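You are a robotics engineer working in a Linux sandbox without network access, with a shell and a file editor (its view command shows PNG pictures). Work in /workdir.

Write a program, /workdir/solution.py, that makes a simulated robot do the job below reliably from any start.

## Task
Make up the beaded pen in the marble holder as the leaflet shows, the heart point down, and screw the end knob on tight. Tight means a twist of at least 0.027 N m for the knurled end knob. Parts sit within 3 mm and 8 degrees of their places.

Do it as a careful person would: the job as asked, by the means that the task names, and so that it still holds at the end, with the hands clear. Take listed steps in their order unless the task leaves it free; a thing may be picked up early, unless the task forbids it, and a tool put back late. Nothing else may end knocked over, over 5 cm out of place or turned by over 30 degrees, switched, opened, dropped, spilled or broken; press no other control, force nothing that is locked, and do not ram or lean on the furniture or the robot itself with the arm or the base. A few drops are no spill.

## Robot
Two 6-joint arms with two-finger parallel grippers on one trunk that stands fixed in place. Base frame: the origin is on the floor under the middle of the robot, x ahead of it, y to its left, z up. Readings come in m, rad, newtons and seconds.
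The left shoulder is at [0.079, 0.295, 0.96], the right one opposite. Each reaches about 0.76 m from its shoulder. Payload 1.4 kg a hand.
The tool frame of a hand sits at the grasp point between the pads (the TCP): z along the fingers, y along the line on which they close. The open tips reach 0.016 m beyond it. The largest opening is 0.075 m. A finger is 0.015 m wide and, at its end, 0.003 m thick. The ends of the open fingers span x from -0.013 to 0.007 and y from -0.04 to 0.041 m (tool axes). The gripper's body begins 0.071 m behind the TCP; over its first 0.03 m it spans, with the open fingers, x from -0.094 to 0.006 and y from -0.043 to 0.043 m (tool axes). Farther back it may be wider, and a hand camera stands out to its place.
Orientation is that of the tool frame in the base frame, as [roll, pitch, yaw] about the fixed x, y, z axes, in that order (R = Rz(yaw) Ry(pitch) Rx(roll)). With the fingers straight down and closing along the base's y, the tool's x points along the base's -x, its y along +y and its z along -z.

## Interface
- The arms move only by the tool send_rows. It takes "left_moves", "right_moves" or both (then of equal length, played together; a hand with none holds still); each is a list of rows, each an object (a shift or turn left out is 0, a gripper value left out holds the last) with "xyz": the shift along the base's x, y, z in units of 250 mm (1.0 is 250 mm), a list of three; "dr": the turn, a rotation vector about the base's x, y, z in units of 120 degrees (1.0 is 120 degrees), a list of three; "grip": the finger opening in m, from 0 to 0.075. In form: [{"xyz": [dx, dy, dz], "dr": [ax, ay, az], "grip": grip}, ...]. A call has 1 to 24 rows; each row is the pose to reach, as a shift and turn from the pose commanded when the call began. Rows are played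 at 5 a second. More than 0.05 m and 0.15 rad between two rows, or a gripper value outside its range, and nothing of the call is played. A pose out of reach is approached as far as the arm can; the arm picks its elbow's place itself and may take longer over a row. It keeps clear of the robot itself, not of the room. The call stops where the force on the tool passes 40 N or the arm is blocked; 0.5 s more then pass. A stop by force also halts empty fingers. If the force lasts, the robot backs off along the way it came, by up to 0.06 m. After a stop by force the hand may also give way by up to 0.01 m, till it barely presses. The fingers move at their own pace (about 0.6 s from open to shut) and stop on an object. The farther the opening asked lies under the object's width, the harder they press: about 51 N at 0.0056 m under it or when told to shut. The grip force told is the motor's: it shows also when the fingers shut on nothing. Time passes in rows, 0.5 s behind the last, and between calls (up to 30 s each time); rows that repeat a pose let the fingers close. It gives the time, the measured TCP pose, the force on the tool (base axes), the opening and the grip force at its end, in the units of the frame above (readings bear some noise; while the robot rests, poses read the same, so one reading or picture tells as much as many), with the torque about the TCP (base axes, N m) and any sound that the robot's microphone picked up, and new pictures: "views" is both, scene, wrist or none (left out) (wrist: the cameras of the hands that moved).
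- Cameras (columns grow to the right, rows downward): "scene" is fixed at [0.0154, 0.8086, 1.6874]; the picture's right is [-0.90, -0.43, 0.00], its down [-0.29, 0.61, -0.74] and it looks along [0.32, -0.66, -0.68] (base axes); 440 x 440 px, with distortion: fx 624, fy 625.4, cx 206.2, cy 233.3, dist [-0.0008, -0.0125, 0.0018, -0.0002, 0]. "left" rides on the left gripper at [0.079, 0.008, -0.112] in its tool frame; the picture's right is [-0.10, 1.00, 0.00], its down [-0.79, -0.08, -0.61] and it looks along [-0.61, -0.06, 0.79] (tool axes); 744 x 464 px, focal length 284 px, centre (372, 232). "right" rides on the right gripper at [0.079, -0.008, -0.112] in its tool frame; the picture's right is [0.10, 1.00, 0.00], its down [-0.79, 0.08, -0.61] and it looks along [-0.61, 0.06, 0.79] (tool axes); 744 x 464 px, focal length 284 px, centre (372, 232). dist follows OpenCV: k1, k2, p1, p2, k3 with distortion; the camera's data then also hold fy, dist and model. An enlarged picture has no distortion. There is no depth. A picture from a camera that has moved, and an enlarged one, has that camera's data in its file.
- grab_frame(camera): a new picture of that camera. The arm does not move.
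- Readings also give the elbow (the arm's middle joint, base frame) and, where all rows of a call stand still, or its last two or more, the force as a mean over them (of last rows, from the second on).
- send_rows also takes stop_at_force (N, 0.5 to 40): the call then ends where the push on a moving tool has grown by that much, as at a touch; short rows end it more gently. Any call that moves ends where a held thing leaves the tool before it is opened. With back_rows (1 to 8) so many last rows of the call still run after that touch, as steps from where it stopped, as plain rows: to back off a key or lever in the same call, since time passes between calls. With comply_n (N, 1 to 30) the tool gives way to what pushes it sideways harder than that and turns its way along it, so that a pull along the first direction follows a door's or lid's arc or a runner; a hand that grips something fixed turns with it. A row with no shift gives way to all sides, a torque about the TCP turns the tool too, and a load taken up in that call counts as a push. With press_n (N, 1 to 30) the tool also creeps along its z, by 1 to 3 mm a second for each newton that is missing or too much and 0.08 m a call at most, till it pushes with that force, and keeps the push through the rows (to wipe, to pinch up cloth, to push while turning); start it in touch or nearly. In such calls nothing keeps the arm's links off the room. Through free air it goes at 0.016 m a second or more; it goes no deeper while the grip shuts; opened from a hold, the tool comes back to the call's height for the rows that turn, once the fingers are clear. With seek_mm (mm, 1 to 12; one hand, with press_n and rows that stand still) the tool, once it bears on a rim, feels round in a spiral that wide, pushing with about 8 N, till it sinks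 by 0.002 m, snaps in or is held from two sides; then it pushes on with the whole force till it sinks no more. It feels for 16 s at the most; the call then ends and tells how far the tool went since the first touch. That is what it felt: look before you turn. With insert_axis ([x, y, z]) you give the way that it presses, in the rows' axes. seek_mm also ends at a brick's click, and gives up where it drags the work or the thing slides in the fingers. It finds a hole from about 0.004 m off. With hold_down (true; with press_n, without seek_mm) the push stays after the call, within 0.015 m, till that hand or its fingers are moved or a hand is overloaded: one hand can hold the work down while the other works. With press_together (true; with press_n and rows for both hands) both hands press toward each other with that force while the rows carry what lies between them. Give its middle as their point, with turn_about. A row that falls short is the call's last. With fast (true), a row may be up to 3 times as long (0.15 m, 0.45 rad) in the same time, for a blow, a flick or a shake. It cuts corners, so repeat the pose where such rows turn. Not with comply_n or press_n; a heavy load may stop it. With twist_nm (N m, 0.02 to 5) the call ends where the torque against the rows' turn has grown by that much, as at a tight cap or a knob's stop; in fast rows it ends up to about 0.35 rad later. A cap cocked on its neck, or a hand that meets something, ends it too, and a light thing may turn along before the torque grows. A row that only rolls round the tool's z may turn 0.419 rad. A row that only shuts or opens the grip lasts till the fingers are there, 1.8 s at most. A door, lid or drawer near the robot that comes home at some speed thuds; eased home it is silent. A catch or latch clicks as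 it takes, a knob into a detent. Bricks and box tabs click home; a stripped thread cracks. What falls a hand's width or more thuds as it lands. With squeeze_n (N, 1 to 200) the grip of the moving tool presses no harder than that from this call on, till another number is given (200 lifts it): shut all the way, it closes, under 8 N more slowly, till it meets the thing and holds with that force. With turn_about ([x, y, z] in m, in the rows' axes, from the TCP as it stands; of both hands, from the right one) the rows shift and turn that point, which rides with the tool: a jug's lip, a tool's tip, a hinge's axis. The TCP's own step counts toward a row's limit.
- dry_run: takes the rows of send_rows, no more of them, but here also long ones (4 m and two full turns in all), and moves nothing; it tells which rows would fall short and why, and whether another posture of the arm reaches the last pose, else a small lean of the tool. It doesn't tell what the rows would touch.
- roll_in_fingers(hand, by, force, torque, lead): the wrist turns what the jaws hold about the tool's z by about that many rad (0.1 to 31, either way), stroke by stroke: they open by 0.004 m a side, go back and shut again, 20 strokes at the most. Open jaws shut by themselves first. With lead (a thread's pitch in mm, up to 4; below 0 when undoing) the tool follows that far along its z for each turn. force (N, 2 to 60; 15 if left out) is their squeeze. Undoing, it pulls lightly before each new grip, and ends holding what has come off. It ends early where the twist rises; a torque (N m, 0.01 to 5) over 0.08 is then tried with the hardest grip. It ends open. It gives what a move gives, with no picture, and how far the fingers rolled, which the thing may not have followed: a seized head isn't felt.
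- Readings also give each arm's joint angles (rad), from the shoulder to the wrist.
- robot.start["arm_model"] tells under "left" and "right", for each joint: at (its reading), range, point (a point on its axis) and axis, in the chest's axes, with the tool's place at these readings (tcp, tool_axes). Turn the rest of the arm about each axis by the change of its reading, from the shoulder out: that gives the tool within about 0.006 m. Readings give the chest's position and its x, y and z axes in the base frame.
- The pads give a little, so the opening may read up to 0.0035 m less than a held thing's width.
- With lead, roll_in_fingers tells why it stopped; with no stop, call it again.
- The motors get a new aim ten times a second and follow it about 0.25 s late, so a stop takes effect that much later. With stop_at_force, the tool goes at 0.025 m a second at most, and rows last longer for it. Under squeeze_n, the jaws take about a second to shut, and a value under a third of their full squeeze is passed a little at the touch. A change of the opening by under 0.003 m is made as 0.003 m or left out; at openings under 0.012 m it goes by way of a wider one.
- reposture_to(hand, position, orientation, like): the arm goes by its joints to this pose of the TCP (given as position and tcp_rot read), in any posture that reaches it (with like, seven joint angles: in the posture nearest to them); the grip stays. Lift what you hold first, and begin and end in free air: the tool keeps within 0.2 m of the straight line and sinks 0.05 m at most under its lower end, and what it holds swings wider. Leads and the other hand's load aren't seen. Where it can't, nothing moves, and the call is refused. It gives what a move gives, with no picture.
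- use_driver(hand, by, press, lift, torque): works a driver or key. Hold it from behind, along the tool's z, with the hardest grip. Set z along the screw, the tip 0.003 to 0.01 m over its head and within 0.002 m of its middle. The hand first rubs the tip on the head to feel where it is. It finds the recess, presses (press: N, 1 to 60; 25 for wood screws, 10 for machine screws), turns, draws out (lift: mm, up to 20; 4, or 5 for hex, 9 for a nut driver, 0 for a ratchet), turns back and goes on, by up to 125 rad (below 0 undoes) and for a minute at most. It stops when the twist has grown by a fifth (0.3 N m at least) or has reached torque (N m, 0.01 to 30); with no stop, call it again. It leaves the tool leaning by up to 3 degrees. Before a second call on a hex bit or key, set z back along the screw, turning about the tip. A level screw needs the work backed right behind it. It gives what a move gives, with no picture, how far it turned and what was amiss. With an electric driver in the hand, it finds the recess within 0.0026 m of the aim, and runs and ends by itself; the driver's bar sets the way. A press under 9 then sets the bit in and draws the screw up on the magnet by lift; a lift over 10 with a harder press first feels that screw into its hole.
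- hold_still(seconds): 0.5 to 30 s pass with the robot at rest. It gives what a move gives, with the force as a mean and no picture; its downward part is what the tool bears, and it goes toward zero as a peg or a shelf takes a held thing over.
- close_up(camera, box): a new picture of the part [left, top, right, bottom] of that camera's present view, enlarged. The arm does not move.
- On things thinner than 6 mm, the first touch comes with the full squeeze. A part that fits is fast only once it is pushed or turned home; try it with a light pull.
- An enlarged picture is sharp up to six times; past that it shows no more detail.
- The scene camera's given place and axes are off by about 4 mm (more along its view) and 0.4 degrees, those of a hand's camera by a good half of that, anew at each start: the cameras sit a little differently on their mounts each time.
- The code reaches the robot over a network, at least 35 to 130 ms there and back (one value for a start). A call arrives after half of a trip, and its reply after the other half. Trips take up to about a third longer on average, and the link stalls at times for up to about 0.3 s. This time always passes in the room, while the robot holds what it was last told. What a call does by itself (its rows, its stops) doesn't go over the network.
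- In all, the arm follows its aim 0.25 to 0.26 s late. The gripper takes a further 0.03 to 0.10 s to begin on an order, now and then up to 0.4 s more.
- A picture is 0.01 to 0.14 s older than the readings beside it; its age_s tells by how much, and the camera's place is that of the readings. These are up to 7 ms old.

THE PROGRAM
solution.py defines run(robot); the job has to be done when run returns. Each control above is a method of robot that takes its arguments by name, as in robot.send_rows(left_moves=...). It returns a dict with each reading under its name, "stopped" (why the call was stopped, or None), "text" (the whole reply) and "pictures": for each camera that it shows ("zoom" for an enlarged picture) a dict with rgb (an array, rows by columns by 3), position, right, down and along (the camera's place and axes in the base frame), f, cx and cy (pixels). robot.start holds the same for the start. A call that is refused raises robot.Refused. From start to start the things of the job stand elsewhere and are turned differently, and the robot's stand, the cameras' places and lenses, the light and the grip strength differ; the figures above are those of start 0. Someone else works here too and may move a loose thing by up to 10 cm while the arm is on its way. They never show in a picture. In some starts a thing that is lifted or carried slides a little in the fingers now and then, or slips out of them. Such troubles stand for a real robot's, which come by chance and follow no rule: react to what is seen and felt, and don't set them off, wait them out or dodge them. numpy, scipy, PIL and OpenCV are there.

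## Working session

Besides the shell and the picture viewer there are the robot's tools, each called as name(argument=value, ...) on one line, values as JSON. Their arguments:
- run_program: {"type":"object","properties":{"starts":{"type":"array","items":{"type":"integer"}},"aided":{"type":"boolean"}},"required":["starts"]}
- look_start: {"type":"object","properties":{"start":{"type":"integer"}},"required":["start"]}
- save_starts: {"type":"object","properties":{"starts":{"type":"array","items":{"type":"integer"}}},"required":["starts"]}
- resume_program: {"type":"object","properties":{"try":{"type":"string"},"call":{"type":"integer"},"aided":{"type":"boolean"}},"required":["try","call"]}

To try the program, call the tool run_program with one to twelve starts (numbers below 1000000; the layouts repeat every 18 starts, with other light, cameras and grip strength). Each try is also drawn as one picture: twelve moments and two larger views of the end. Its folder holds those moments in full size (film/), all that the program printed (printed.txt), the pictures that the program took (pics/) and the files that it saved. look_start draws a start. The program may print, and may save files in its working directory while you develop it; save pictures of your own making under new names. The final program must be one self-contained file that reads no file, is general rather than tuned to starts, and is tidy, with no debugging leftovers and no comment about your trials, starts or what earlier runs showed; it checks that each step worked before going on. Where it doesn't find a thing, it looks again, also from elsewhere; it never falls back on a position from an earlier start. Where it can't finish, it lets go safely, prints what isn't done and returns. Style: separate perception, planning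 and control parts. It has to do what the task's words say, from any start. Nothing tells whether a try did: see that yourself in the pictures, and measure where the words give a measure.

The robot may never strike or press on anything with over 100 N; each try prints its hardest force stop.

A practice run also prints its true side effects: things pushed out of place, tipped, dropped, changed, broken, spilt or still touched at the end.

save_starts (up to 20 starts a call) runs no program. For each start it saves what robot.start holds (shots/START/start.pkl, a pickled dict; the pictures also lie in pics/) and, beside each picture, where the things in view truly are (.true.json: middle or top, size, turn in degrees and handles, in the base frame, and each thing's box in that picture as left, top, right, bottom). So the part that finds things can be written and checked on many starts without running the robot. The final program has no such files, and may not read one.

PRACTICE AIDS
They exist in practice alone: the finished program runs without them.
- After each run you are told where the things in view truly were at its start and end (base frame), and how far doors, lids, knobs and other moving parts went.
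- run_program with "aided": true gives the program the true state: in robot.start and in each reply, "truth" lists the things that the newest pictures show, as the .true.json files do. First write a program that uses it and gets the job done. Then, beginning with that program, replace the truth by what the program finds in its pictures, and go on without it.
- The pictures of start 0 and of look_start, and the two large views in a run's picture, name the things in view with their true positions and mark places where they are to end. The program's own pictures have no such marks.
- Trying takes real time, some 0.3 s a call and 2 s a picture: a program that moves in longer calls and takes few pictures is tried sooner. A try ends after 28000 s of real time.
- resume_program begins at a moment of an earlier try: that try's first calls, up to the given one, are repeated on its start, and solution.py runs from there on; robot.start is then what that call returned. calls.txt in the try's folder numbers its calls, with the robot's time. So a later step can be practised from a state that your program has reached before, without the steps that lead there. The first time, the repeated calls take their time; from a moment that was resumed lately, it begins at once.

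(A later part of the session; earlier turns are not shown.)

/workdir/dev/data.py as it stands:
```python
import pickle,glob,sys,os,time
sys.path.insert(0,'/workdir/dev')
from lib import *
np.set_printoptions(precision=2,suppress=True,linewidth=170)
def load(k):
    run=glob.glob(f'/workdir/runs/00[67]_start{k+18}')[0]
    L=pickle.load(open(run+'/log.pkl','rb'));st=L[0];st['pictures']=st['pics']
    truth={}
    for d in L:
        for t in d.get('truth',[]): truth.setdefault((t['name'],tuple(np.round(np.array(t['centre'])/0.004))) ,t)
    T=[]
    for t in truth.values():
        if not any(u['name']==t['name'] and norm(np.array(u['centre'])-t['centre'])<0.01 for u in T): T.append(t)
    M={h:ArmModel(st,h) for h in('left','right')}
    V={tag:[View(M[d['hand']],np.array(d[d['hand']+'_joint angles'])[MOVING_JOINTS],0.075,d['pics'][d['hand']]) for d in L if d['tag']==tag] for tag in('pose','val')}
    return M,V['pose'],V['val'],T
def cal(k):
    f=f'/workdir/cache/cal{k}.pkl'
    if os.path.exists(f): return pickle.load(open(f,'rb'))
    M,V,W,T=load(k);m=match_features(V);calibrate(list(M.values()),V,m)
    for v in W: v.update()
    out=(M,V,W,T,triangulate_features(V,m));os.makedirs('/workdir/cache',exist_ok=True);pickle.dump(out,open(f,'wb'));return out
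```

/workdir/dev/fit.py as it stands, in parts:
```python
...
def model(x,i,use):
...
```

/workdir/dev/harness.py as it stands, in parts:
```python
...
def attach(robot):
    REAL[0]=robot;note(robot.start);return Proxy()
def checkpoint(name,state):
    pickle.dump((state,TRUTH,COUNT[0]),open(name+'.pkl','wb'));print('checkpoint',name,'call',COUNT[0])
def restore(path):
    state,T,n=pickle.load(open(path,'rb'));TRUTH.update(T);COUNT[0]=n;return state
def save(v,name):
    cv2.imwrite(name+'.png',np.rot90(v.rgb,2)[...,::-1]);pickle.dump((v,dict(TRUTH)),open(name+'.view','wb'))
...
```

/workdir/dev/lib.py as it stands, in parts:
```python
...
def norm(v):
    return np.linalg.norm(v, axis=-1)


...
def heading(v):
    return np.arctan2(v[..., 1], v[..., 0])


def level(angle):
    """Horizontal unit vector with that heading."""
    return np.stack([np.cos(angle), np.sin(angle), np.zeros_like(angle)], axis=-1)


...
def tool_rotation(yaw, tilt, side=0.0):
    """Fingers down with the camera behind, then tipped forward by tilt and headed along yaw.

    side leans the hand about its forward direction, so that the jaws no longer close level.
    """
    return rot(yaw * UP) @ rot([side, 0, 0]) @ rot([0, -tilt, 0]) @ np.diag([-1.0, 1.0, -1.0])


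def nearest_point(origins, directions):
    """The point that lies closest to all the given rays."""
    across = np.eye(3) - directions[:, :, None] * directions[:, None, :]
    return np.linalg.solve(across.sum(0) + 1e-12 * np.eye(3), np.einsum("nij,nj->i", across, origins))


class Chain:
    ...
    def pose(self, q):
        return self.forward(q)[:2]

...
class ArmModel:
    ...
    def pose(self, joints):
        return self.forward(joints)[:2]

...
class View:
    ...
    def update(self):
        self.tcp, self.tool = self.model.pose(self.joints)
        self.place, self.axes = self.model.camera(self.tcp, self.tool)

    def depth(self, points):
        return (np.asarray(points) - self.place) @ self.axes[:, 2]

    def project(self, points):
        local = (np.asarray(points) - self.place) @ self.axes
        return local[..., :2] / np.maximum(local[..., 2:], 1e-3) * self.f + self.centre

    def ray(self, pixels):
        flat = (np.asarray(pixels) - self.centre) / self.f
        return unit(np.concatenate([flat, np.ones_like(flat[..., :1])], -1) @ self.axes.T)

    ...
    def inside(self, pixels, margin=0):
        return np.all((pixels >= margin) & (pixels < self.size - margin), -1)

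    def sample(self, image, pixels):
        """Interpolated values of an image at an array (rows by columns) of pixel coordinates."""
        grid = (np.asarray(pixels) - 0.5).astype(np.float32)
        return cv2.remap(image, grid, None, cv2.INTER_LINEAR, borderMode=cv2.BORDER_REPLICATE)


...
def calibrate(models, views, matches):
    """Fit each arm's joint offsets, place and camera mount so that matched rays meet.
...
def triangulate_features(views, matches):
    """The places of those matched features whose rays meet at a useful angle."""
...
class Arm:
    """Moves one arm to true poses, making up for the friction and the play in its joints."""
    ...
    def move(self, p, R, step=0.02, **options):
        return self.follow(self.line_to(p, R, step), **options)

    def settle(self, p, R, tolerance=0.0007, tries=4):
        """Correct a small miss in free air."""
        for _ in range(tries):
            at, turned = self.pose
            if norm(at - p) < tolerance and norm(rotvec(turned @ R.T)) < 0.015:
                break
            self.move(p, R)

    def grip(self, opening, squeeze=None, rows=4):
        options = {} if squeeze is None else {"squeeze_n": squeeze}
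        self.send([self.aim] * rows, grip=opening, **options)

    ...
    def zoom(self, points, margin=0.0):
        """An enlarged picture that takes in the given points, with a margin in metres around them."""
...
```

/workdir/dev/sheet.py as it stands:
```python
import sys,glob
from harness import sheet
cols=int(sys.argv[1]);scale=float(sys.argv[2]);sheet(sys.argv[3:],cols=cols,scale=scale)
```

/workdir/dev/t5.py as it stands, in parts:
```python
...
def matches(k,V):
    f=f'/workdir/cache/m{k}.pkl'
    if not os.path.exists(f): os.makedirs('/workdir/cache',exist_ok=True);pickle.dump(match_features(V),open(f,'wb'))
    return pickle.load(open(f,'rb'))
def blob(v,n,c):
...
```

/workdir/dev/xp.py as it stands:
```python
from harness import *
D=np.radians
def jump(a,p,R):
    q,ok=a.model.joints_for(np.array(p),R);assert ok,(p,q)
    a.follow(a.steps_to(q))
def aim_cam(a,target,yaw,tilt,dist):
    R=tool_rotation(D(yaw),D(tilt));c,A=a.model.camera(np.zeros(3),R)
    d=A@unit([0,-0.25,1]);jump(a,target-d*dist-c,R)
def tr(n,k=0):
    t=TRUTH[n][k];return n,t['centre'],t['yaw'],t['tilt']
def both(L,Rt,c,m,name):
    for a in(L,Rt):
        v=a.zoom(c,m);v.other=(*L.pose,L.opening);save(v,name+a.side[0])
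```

resume_program(try="009_start3", call=35, aided=true)

```text
start 3: the program ran to its end; ended at 115 s after 23 calls; force stops 0; side effects: bp barrel is still touched; picture: runs/013_start3/film.png
truly, at the start (base frame, m): marble pen holder middle [0.486, 0.095, 0.762], turned 9.0 degrees; pen barrel middle [0.421, 0.284, 0.761], turned 95.0 degrees; purple bead middle [0.57, -0.102, 0.747], turned 118.0 degrees; gold spacer middle [0.469, 0.174, 0.744], turned -113.0 degrees; heart bead middle [0.574, 0.023, 0.75], turned 65.0 degrees; gold spacer middle [0.398, 0.009, 0.744], turned 2.0 degrees; green bead middle [0.365, 0.039, 0.747], turned -165.0 degrees; knurled end knob middle [0.497, 0.216, 0.748], turned 128.0 degrees; washi dispenser middle [0.487, -0.22, 0.78], turned -90.0 degrees; bead board middle [0.485, -0.06, 0.748], turned -90.0 degrees; pen rest middle [0.419, 0.313, 0.75], turned -85.0 degrees
truly, at the end (base frame, m): marble pen holder middle [0.486, 0.095, 0.762], turned 9.0 degrees; pen barrel middle [0.484, 0.093, 0.866], turned -52.0 degrees; gold spacer middle [0.469, 0.174, 0.744], turned -113.0 degrees; heart bead middle [0.574, 0.023, 0.75], turned 65.0 degrees; gold spacer middle [0.398, 0.009, 0.744], turned 2.0 degrees; green bead middle [0.365, 0.039, 0.747], turned -165.0 degrees; knurled end knob middle [0.497, 0.216, 0.748], turned 128.0 degrees; bead board middle [0.485, -0.06, 0.748], turned -90.0 degrees; leaflet middle [0.704, 0.09, 0.883], turned -90.0 degrees; pen rest middle [0.419, 0.313, 0.75], turned -85.0 degrees; washi dispenser middle [0.487, -0.22, 0.78], turned -90.0 degrees
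0.011 22.8
0.011 ('pen barrel', [0.421, 0.284, 0.817], 81.0, 90)
0.011 ('pen barrel', [0.484, 0.093, 0.866], -52.0, 0)
checkpoint hover call 58
```

```bash
cd /workdir/runs/013_start3; python3 ../../dev/sheet.py 2 0.8 b1.png b2.png i0l.png i0r.png
```

```text
(no output)
```

View /workdir/a.png

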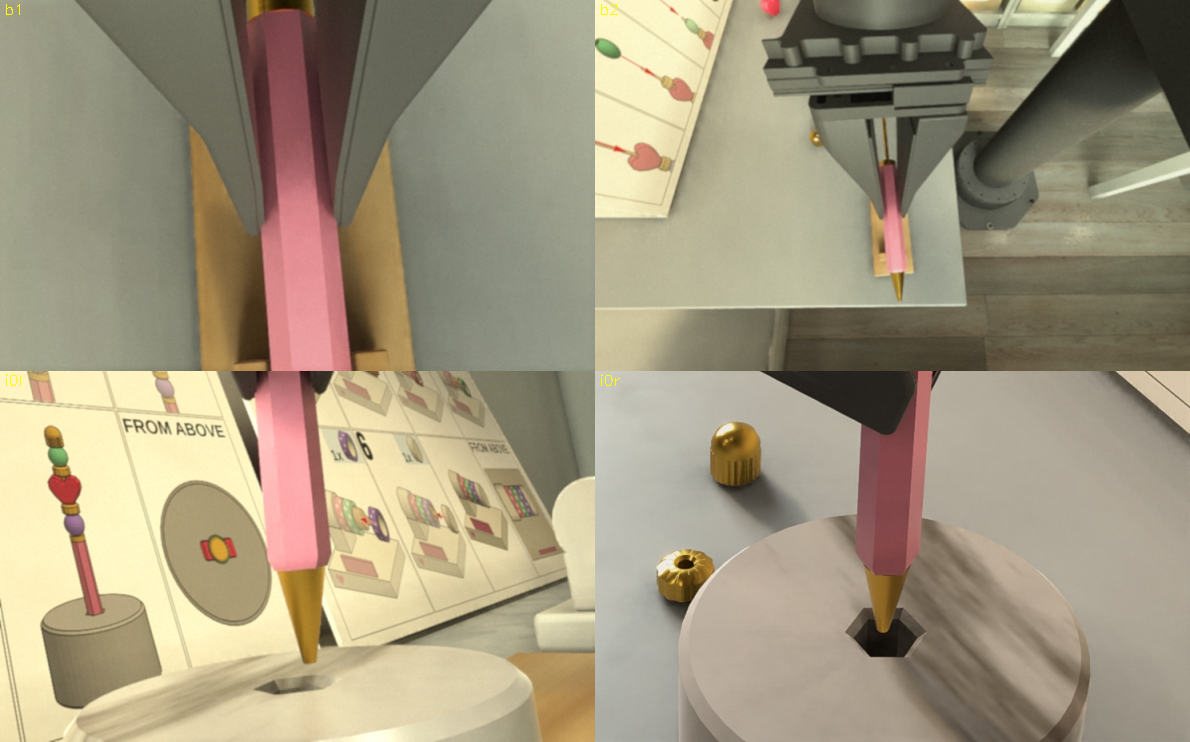

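```bash
cd /workdir; cat > solution.py <<'E'
import sys
sys.path.insert(0,'/workdir/dev')
from xp import *
def run(robot):
    attach(robot);L,Rt,off,p,R,hole=restore('/workdir/runs/013_start3/hover.pkl')
    p=p+[0.0022,0.002,0];L.settle(p,R)
    for k,d in enumerate((0.012,0.018,0.024,0.028)):
        L.move(p-d*UP,R,step=0.003,free=k==0);print(d,(L.pose[0]-p+d*UP)*1000,L.reply['left_force'],tr('pen barrel'));save(Rt.zoom(hole+0.01*UP,0.02),'i%d'%k)
    L.grip(0.024,rows=6);save(Rt.zoom(hole+0.01*UP,0.02),'i5');print(tr('pen barrel'),tr('marble pen holder'),L.reply['text'][-300:])
    q=L.pose[0]-R[:,2]*0.05+0.02*UP;L.move(q,R);L.move(q+0.1*UP-0.04*R[:,2],tool_rotation(D(-40),D(40)))
    top=np.array(TRUTH['pen barrel'][0]['centre'])+off+0.079*UP
    jump(Rt,np.array([0.3,-0.3,0.98]),tool_rotation(D(30),D(20)))
    c=np.array([0.365,0.039,0.747])+off;R=tool_rotation(heading(c-L.model.chain.points[0]),D(30));p=c-R@[0.001,0,0.011]
    L.grip(0.03);jump(L,p+0.2*UP,R);L.move(p+0.02*UP,R);L.settle(p+0.02*UP,R);L.move(p,R,step=0.005);L.settle(p,R)
    save(L.zoom(c,0.01),'g0');p0,R0=L.pose;L.grip(0.0,squeeze=15,rows=8);print(L.opening);save(L.zoom(c,0.01),'g1')
    loc=R0.T@(c-p0);L.move(p+0.2*UP,R)
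    R=tool_rotation(D(-25),D(30));p=top+0.012*UP-R@loc;jump(L,p+0.03*UP,R);L.move(p,R);L.settle(p,R)
    for k,(yaw,tilt) in enumerate([(65,35),(30,45),(40,60),(100,50)]):
        try: aim_cam(Rt,top,yaw,tilt,0.25)
        except AssertionError: print('no',yaw,tilt);continue
        both(L,Rt,top,0.015,'t%d'%k);print(tr('green bead'),tr('pen barrel'))
    checkpoint('bead',(L,Rt,off,p,R,top))
E
```

```text
(no output)
```

resume_program(try="013_start3", call=23, aided=true)

```text
start 3: the program crashed; ended at 51 s after 2 calls; force stops 0; side effects: none; picture: runs/014_start3/film.png
truly, at the start (base frame, m): marble pen holder middle [0.486, 0.095, 0.762], turned 9.0 degrees; pen barrel middle [0.421, 0.284, 0.761], turned 95.0 degrees; purple bead middle [0.57, -0.102, 0.747], turned 118.0 degrees; gold spacer middle [0.469, 0.174, 0.744], turned -113.0 degrees; heart bead middle [0.574, 0.023, 0.75], turned 65.0 degrees; gold spacer middle [0.398, 0.009, 0.744], turned 2.0 degrees; green bead middle [0.365, 0.039, 0.747], turned -165.0 degrees; knurled end knob middle [0.497, 0.216, 0.748], turned 128.0 degrees; washi dispenser middle [0.487, -0.22, 0.78], turned -90.0 degrees; bead board middle [0.485, -0.06, 0.748], turned -90.0 degrees; pen rest middle [0.419, 0.313, 0.75], turned -85.0 degrees
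truly, at the end (base frame, m): marble pen holder middle [0.486, 0.095, 0.762], turned 9.0 degrees; pen barrel middle [0.421, 0.284, 0.761], turned 95.0 degrees; purple bead middle [0.57, -0.102, 0.747], turned 118.0 degrees; gold spacer middle [0.469, 0.174, 0.744], turned -113.0 degrees; heart bead middle [0.574, 0.023, 0.75], turned 65.0 degrees; gold spacer middle [0.398, 0.009, 0.744], turned 2.0 degrees; green bead middle [0.365, 0.039, 0.747], turned -165.0 degrees; knurled end knob middle [0.497, 0.216, 0.748], turned 128.0 degrees; washi dispenser middle [0.487, -0.22, 0.78], turned -90.0 degrees; pen rest middle [0.419, 0.313, 0.75], turned -85.0 degrees; bead board middle [0.485, -0.06, 0.748], turned -90.0 degrees; leaflet middle [0.703, -0.35, 0.883], turned -90.0 degrees; purple washi roll middle [0.454, -0.523, 0.767], turned 0.0 degrees; pink washi roll middle [0.544, -0.523, 0.767], turned 0.0 degrees; roll rest middle [0.455, -0.55, 0.745], turned -90.0 degrees; green washi roll middle [0.454, -0.578, 0.767], turned 0.0 degrees
Traceback (most recent call last):
  File "solution.py", line 6, in run
    p=p+[0.0022,0.002,0];L.settle(p,R)
                         ~~~~~~~~^^^^^
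  File "/workdir/dev/lib.py", line 462, in settle
    self.move(p, R)
    ~~~~~~~~~^^^^^^
  File "/workdir/dev/lib.py", line 454, in move
    return self.follow(self.line_to(p, R, step), **options)
           ~~~~~~~~~~~^^^^^^^^^^^^^^^^^^^^^^^^^^^^^^^^^^^^^
  File "/workdir/dev/lib.py", line 431, in follow
    stopped = self.send(aims + [aims[-1], aims[-1], eased], **options)
  File "/workdir/dev/lib.py", line 410, in send
    self.take_reply(self.robot.send_rows(**{self.side + "_moves": rows}, **options))
                    ~~~~~~~~~~~~~~~~~~~~^^^^^^^^^^^^^^^^^^^^^^^^^^^^^^^^^^^^^^^^^^^
  File "/workdir/dev/harness.py", line 13, in f
    r=a(**k);COUNT[0]+=1;note(r)
Refused: row 1 steps farther than a row can; nothing moved
```

```bash
cd /workdir/runs; tail -3 013_start3/calls.txt; head -3 013_start3/calls.txt; ls 014_start3
```

```text
56 115.2 s send_rows
57 115.3 s close_up
58 115.4 s close_up
1 3.6 s send_rows
2 6.0 s send_rows
3 6.1 s grab_frame
calls.txt
film
film.png
printed.txt
solution.py
```

resume_program(try="013_start3", call=58, aided=true)

```text
start 3: the program ran to its end; ended at 183 s after 45 calls; force stops 0; side effects: bp green is still touched; picture: runs/015_start3/film.png
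truly, at the start (base frame, m): marble pen holder middle [0.486, 0.095, 0.762], turned 9.0 degrees; pen barrel middle [0.421, 0.284, 0.761], turned 95.0 degrees; purple bead middle [0.57, -0.102, 0.747], turned 118.0 degrees; gold spacer middle [0.469, 0.174, 0.744], turned -113.0 degrees; heart bead middle [0.574, 0.023, 0.75], turned 65.0 degrees; gold spacer middle [0.398, 0.009, 0.744], turned 2.0 degrees; green bead middle [0.365, 0.039, 0.747], turned -165.0 degrees; knurled end knob middle [0.497, 0.216, 0.748], turned 128.0 degrees; washi dispenser middle [0.487, -0.22, 0.78], turned -90.0 degrees; bead board middle [0.485, -0.06, 0.748], turned -90.0 degrees; pen rest middle [0.419, 0.313, 0.75], turned -85.0 degrees
truly, at the end (base frame, m): marble pen holder middle [0.486, 0.095, 0.762], turned 9.0 degrees; pen barrel middle [0.487, 0.095, 0.827], turned -51.0 degrees; purple bead middle [0.57, -0.102, 0.747], turned 118.0 degrees; heart bead middle [0.574, 0.023, 0.75], turned 65.0 degrees; gold spacer middle [0.398, 0.009, 0.744], turned 2.0 degrees; green bead middle [0.484, 0.092, 0.919], turned -125.0 degrees; knurled end knob middle [0.497, 0.216, 0.748], turned 128.0 degrees; bead board middle [0.485, -0.06, 0.748], turned -90.0 degrees; leaflet middle [0.704, 0.09, 0.883], turned -90.0 degrees; washi dispenser middle [0.487, -0.22, 0.78], turned -90.0 degrees; pen rest middle [0.419, 0.313, 0.75], turned -85.0 degrees; leaflet middle [0.703, -0.35, 0.883], turned -90.0 degrees
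0.012 [ 0.1  0.4 -1.3] [-1.1, 0.8, 0.9] ('pen barrel', [0.487, 0.096, 0.85], -51.0, 0)
0.018 [-0.1  0.1  0.6] [0.0, -0.2, 0.6] ('pen barrel', [0.487, 0.095, 0.846], -52.0, 0)
0.024 [-0.5  0.   0.3] [-2.1, 0.7, 1.3] ('pen barrel', [0.486, 0.095, 0.839], -52.0, 0)
0.028 [-0.7  0.  -1.1] [-1.4, 0.4, 0.0] ('pen barrel', [0.486, 0.095, 0.834], -52.0, 0)
('pen barrel', [0.487, 0.095, 0.827], -51.0, 0) ('marble pen holder', [0.486, 0.095, 0.762], 9.0, 0) 749
right_gripper_force: 0.0
right_joint angles: [0.689, 0.613, 0.0, 1.353, 0.611, 1.395, -0.344]
right_elbow: [0.193, -0.191, 1.1759]
left joints allow a turn about the tool's z of: [1.745, -2.269]
chest position: [0.0001, 0.0, 0.9601]
chest axes: [[1.0, 0.0, 0.0], [0.0, 1.0, 0.0], [0.0, 0.0, 1.0]]
0.0103
('green bead', [0.484, 0.092, 0.919], -124.0, 6) ('pen barrel', [0.487, 0.095, 0.827], -51.0, 0)
('green bead', [0.484, 0.092, 0.919], -125.0, 6) ('pen barrel', [0.487, 0.095, 0.827], -51.0, 0)
('green bead', [0.484, 0.092, 0.919], -125.0, 6) ('pen barrel', [0.487, 0.095, 0.827], -51.0, 0)
('green bead', [0.484, 0.092, 0.919], -125.0, 6) ('pen barrel', [0.487, 0.095, 0.827], -51.0, 0)
checkpoint bead call 103
```

```bash
cd /workdir/runs/015_start3; python3 ../../dev/sheet.py 3 0.75 i1.png i3.png i5.png g0.png g1.png t0l.png t?r.png
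```

```text
(no output)
```

View /workdir/a.png

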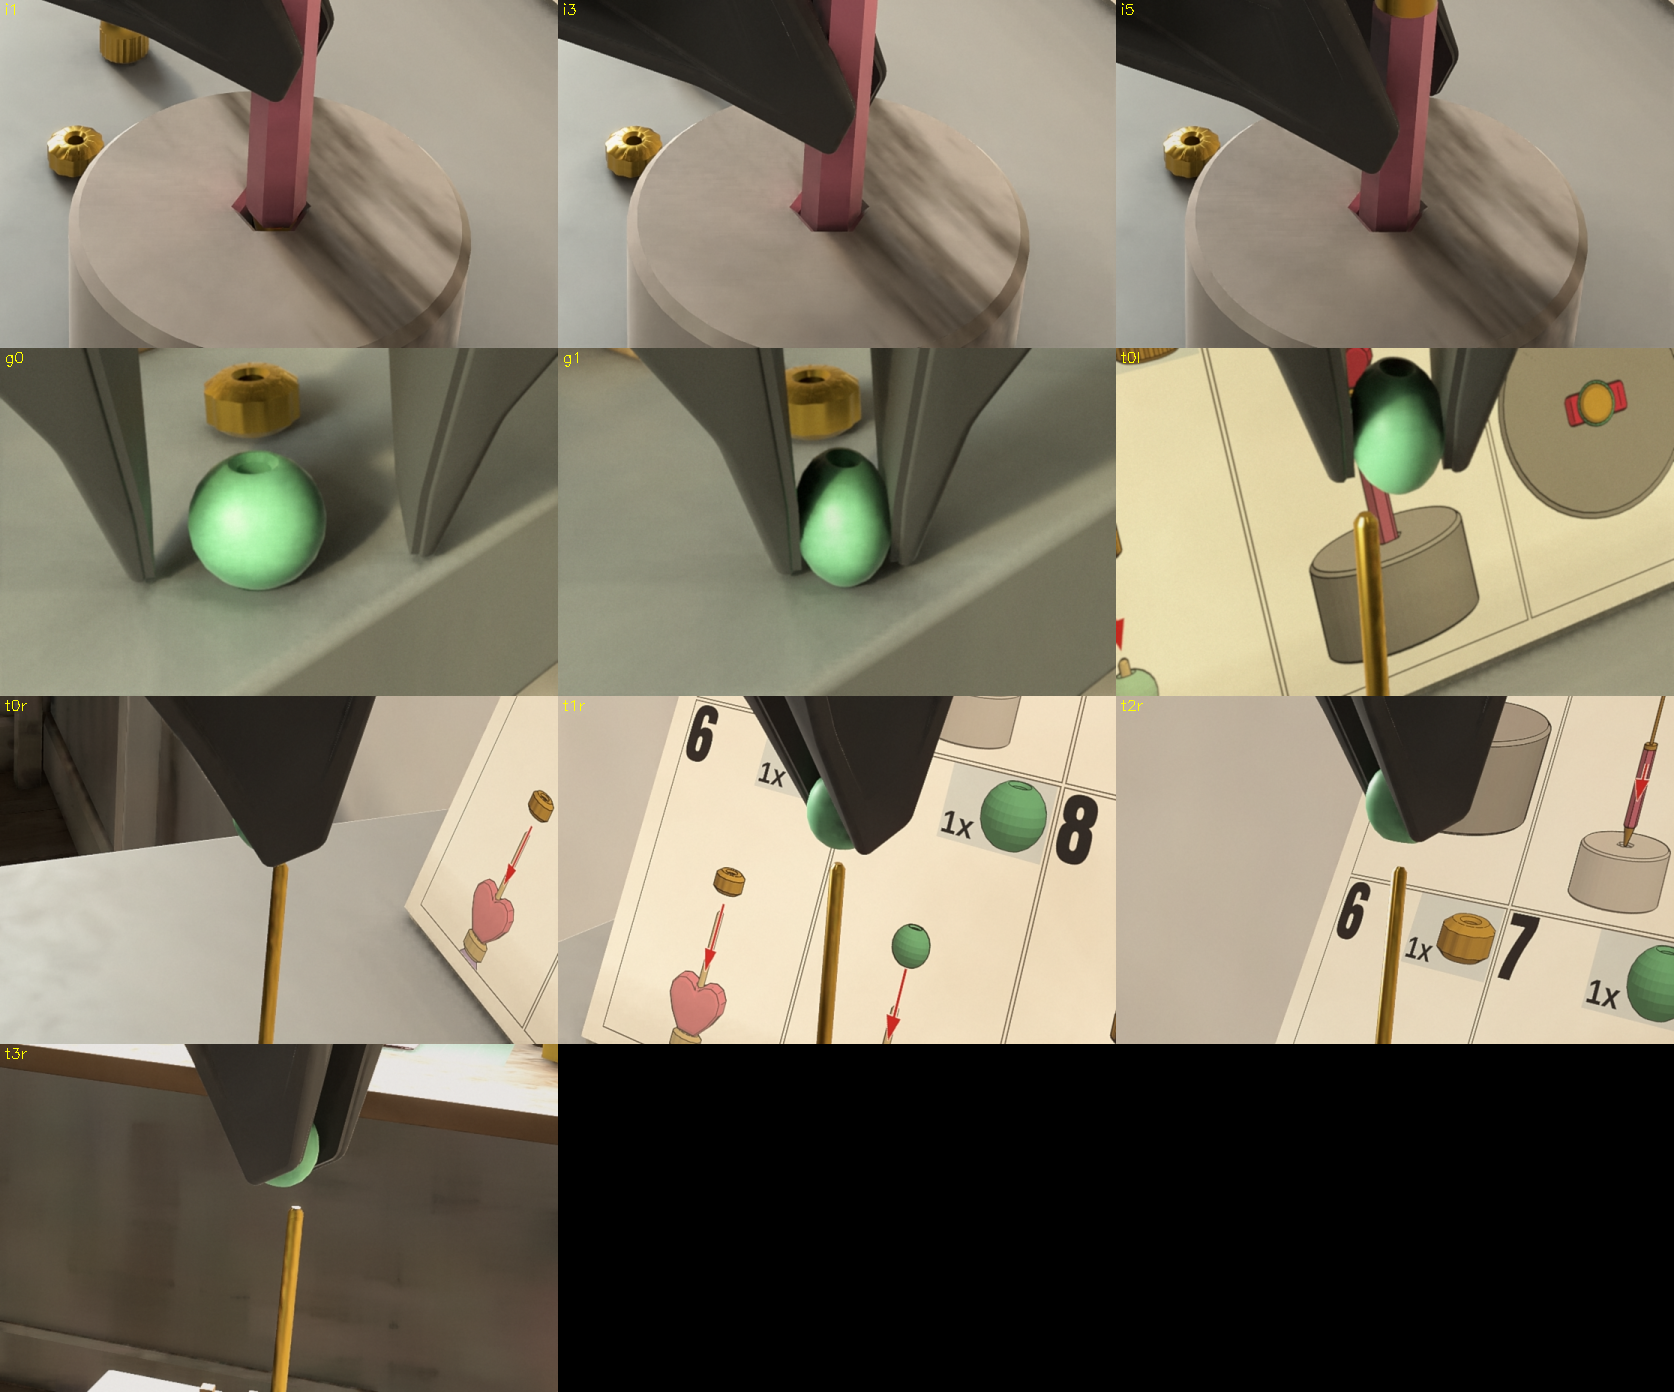

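```bash
cd /workdir
cat > dev/mkcal.py <<'E'
from t5 import *
PLAY=Arm.PLAY
for k in range(18):
    M,V,W,T=load(k);A=V+W;m=matches(k,A)
    for h in M:
        prev=M[h].chain.rest
        for v in A:
            if v.model.side!=h: continue
            q=v.joints;v.joints=q-PLAY*np.sign(q-prev);prev=q;v.update()
    m=[x for x in m if x[1]<16];r=calibrate(list(M.values()),V,m)
    for v in W: v.update()
    off=[]
    for t in T:
        if t['name'] in('green bead','purple bead'):
            c=np.array(t['centre']);o=[(v,blob(v,t['name'],c)) for v in V];o=[a for a in o if a[1] is not None]
            if len(o)>2: off.append(nearest_point(np.array([v.place for v,_ in o]),np.array([v.ray(u) for v,u in o]))-c)
    print(k,round(r,2),np.round(np.array(off)*1000,1).tolist())
    pickle.dump((M,V,W,T,triangulate_features(V,m),np.mean(off,0)),open(f'/workdir/cache/cal{k}.pkl','wb'))
E
cd dev; python3 -u mkcal.py; cat > c1.py <<'E'
from data import *
rows=[]
for k in (0,4,6,8,11,7,9,2,12,15):
    M,V,W,T,cloud,off=cal(k);row=[]
    for t in T:
        if t['name'] not in('gold spacer','knurled end knob'): continue
        c=np.array(t['centre'])+off
        vs=sorted([v for v in V if v.inside(v.project(c),30) and v.depth(c)>0],key=lambda v:norm(v.place-c))
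        vs=[v for v in vs if not(v.project(c)[1]>190 and 160<v.project(c)[0]<590)][:4]
        for v in (vs*4)[:4]:
            u=v.project(c).astype(int);row.append(cv2.resize(np.rot90(v.rgb[u[1]-20:u[1]+20,u[0]-20:u[0]+20],2),(120,120),interpolation=cv2.INTER_CUBIC))
    rows.append(np.hstack((row*2)[:12]))
cv2.imwrite('/workdir/a.png',np.vstack(rows)[...,::-1])
E
python3 c1.py
```

```text
0 0.24 [[3.7, 2.9, -7.9], [2.4, 2.2, -5.4]]
1 0.21 [[-1.6, 2.2, -4.8], [-0.4, 1.0, -2.1]]
2 0.19 [[-11.9, -1.0, -6.6], [-12.8, -1.5, -9.0]]
3 0.29 [[-4.6, 1.8, -7.9], [-5.1, 2.6, -4.6]]
4 0.24 [[6.0, 2.1, -1.0], [6.6, 2.3, -1.8]]
5 0.3 [[0.9, -2.4, -8.1], [2.7, -1.9, -12.3]]
6 0.25 [[-10.4, 3.0, -3.8], [-10.0, 1.9, -3.8]]
7 0.2 [[11.3, 0.1, -4.0], [11.7, -1.3, -6.9]]
8 0.3 [[-2.4, 5.2, -5.6], [-3.8, 4.8, -6.0]]
9 0.18 [[-4.9, 5.5, -8.1]]
10 0.22 [[0.6, -1.5, -4.4], [1.8, -0.6, -4.1]]
11 0.23 [[-4.6, -5.0, -7.5], [-2.6, -3.3, -7.8]]
12 0.26 [[-2.7, -1.5, -11.3], [-3.0, -1.1, -8.5]]
13 0.24 [[2.7, -3.1, -10.5], [1.9, -3.9, -7.8]]
14 0.41 [[-10.4, -1.4, -9.4], [-10.4, -1.4, -9.4]]
15 0.25 [[-0.9, -0.0, -1.6], [1.2, -0.8, -1.5]]
16 0.23 [[-2.2, -1.1, -6.3], [-2.6, -1.0, -5.4]]
17 0.32 [[-15.3, -2.6, -10.9], [-15.1, -0.9, -8.6]]
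```

View /workdir/a.png

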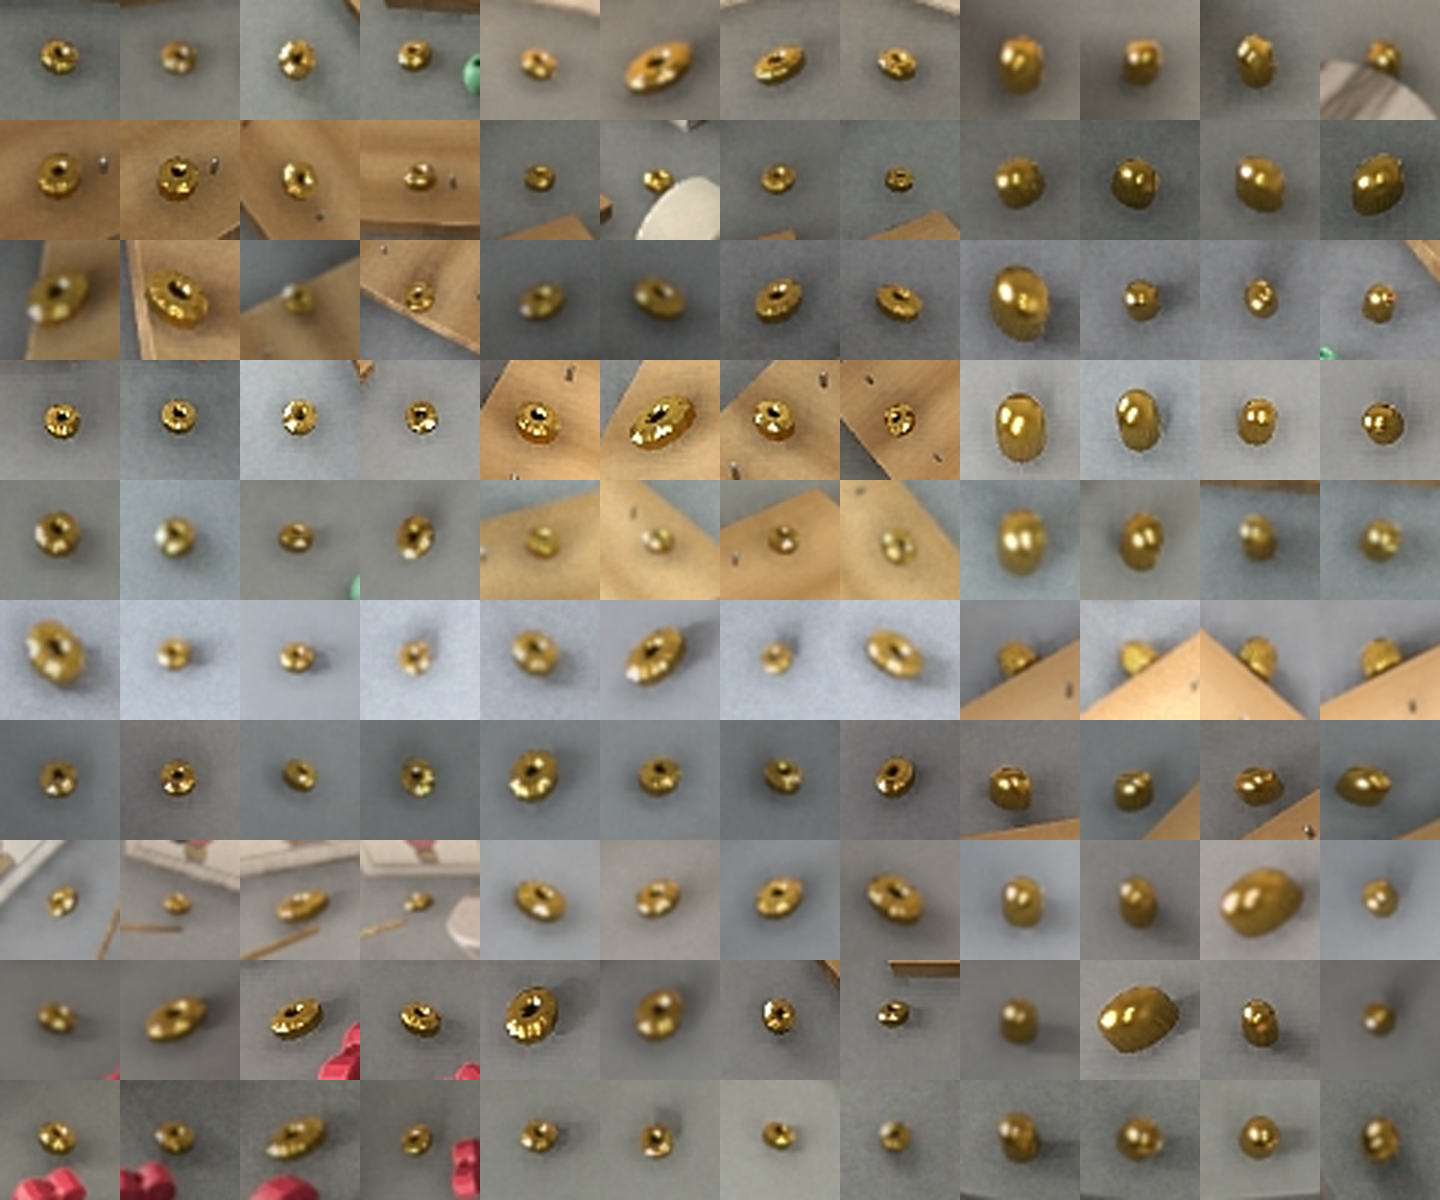

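```bash
cd /workdir/dev; cat > c2.py <<'E'
from data import *
def chroma(rgb):
    l=np.log(rgb.astype(np.float32)+10);return np.stack([l[...,0]-l[...,1],l[...,1]-l[...,2]],-1)
img=np.full((900,1400,3),255,np.uint8)
col={'purple bead':(200,0,150),'green bead':(0,180,0),'heart bead':(0,0,255),'gold spacer':(0,170,220),'knurled end knob':(0,120,160),'pen barrel':(200,150,255),'bead board':(30,60,100),'marble pen holder':(120,120,120),'washi dispenser':(0,0,0),'leaflet':(255,200,0)}
for k in range(18):
    M,V,W,T,cloud,off=cal(k);wb={}
    X,Y=np.meshgrid(np.arange(0.33,0.5,0.005),np.arange(-0.1,0.25,0.005));G=np.stack([X,Y,X*0+0.74+off[2]],-1)
    per=[]
    for v in V:
        u=v.project(G);ok=v.inside(u,2)&~((u[...,1]>200)&(u[...,0]>160)&(u[...,0]<590))
        s=v.sample(v.rgb,u)[ok];per.append(np.r_[np.median(chroma(s),0),np.median(s[:,1])] if ok.sum()>200 else [np.nan]*3)
    per=np.array(per)
    print(k,*[f'{h} {np.nanmedian(per[i:i+8],0)} sd {np.nanstd(per[i:i+8],0)}' for h,i in(('L',0),('R',8))])
    for i,v in enumerate(V):
        w=np.nanmedian(per[i//8*8:i//8*8+8],0)[:2]
        for t in T:
            if t['name'] not in col: continue
            c=np.array(t['centre'])+off
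            if t['name']=='pen barrel': c=c+0.029*level(np.radians(t['yaw']))
            if t['name']=='bead board': c=c+[0.02,0.01,0]
            if t['name']=='marble pen holder': c=c+[-0.02,0.01,0.022]
            if t['name']=='washi dispenser': c=c+[0,0,-0.02]
            u=v.project(c)
            if not v.inside(u,5) or v.depth(c)<0.05 or (u[1]>190 and 160<u[0]<590) or v.depth(c)>0.45: continue
            u=u.astype(int);a=chroma(v.rgb[u[1]-2:u[1]+3,u[0]-2:u[0]+3]).reshape(-1,2).mean(0)-w
            cv2.circle(img,(int(500+a[0]*500),int(600-a[1]*500)),2,col[t['name']],-1)
for a in np.arange(-1,2,0.25):
    cv2.line(img,(int(500+a*500),0),(int(500+a*500),900),(0,0,0) if a==0 else (220,220,220));cv2.line(img,(0,int(600-a*500)),(1400,int(600-a*500)),(0,0,0) if a==0 else (220,220,220))
cv2.imwrite('/workdir/a.png',img)
E
python3 c2.py 2>/dev/null
```

```text
0 L [  0.03   0.08 137.5 ] sd [0.07 0.12 9.75] R [  0.     0.06 131.5 ] sd [ 0.07  0.11 11.69]
1 L [  0.05   0.09 147.  ] sd [0.   0.   3.27] R [  0.03   0.09 172.  ] sd [ 0.08  0.11 20.84]
2 L [ -0.01  -0.01 149.  ] sd [ 0.02  0.02 16.98] R [  0.04   0.04 143.5 ] sd [ 0.01  0.01 17.98]
3 L [  0.01   0.02 136.5 ] sd [0.08 0.12 6.63] R [ -0.01   0.01 169.  ] sd [ 0.07  0.12 13.59]
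4 L [ -0.01   0.04 104.5 ] sd [0.01 0.   4.73] R [  0.01   0.05 116.  ] sd [ 0.    0.   14.13]
5 L [  0.02   0.02 177.  ] sd [ 0.01  0.   14.73] R [ -0.02  -0.01 155.25] sd [ 0.02  0.02 22.81]
6 L [ -0.    -0.01 138.  ] sd [0.07 0.11 7.14] R [ -0.02   0.01 107.5 ] sd [0.07 0.11 9.54]
7 L [ -0.03  -0.04 201.  ] sd [0.   0.   7.91] R [ -0.02  -0.03 181.  ] sd [ 0.01  0.01 16.03]
8 L [  0.01   0.03 155.5 ] sd [ 0.01  0.02 10.36] R [ -0.02   0.   155.25] sd [0.02 0.03 8.88]
9 L [ -0.03  -0.01 121.  ] sd [0.   0.   9.69] R [  0.03   0.02 106.5 ] sd [0.   0.   6.35]
10 L [  0.03   0.03 156.5 ] sd [ 0.06  0.1  18.06] R [ -0.     0.03 163.25] sd [ 0.06  0.1  15.69]
11 L [ -0.01   0.04 139.  ] sd [0.   0.   7.45] R [ -0.06  -0.01 155.5 ] sd [ 0.    0.   13.21]
12 L [  0.03   0.05 114.  ] sd [0.02 0.01 7.28] R [  0.03   0.05 113.  ] sd [ 0.02  0.02 12.38]
13 L [ -0.02   0.   147.75] sd [ 0.    0.   13.91] R [ -0.03   0.   147.  ] sd [ 0.01  0.   14.38]
14 L [  0.     0.06 136.5 ] sd [0.02 0.02 7.99] R [  0.02   0.08 145.5 ] sd [ 0.02  0.02 13.  ]
15 L [  0.01   0.06 142.  ] sd [0.07 0.11 9.53] R [  0.01   0.05 126.  ] sd [0.   0.01 7.66]
16 L [  0.    -0.02 137.  ] sd [0.08 0.12 7.92] R [ -0.02  -0.01 164.5 ] sd [ 0.07  0.12 10.5 ]
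17 L [  0.03   0.05 110.5 ] sd [0.   0.   7.53] R [  0.02   0.05 123.  ] sd [0.   0.   8.48]
```

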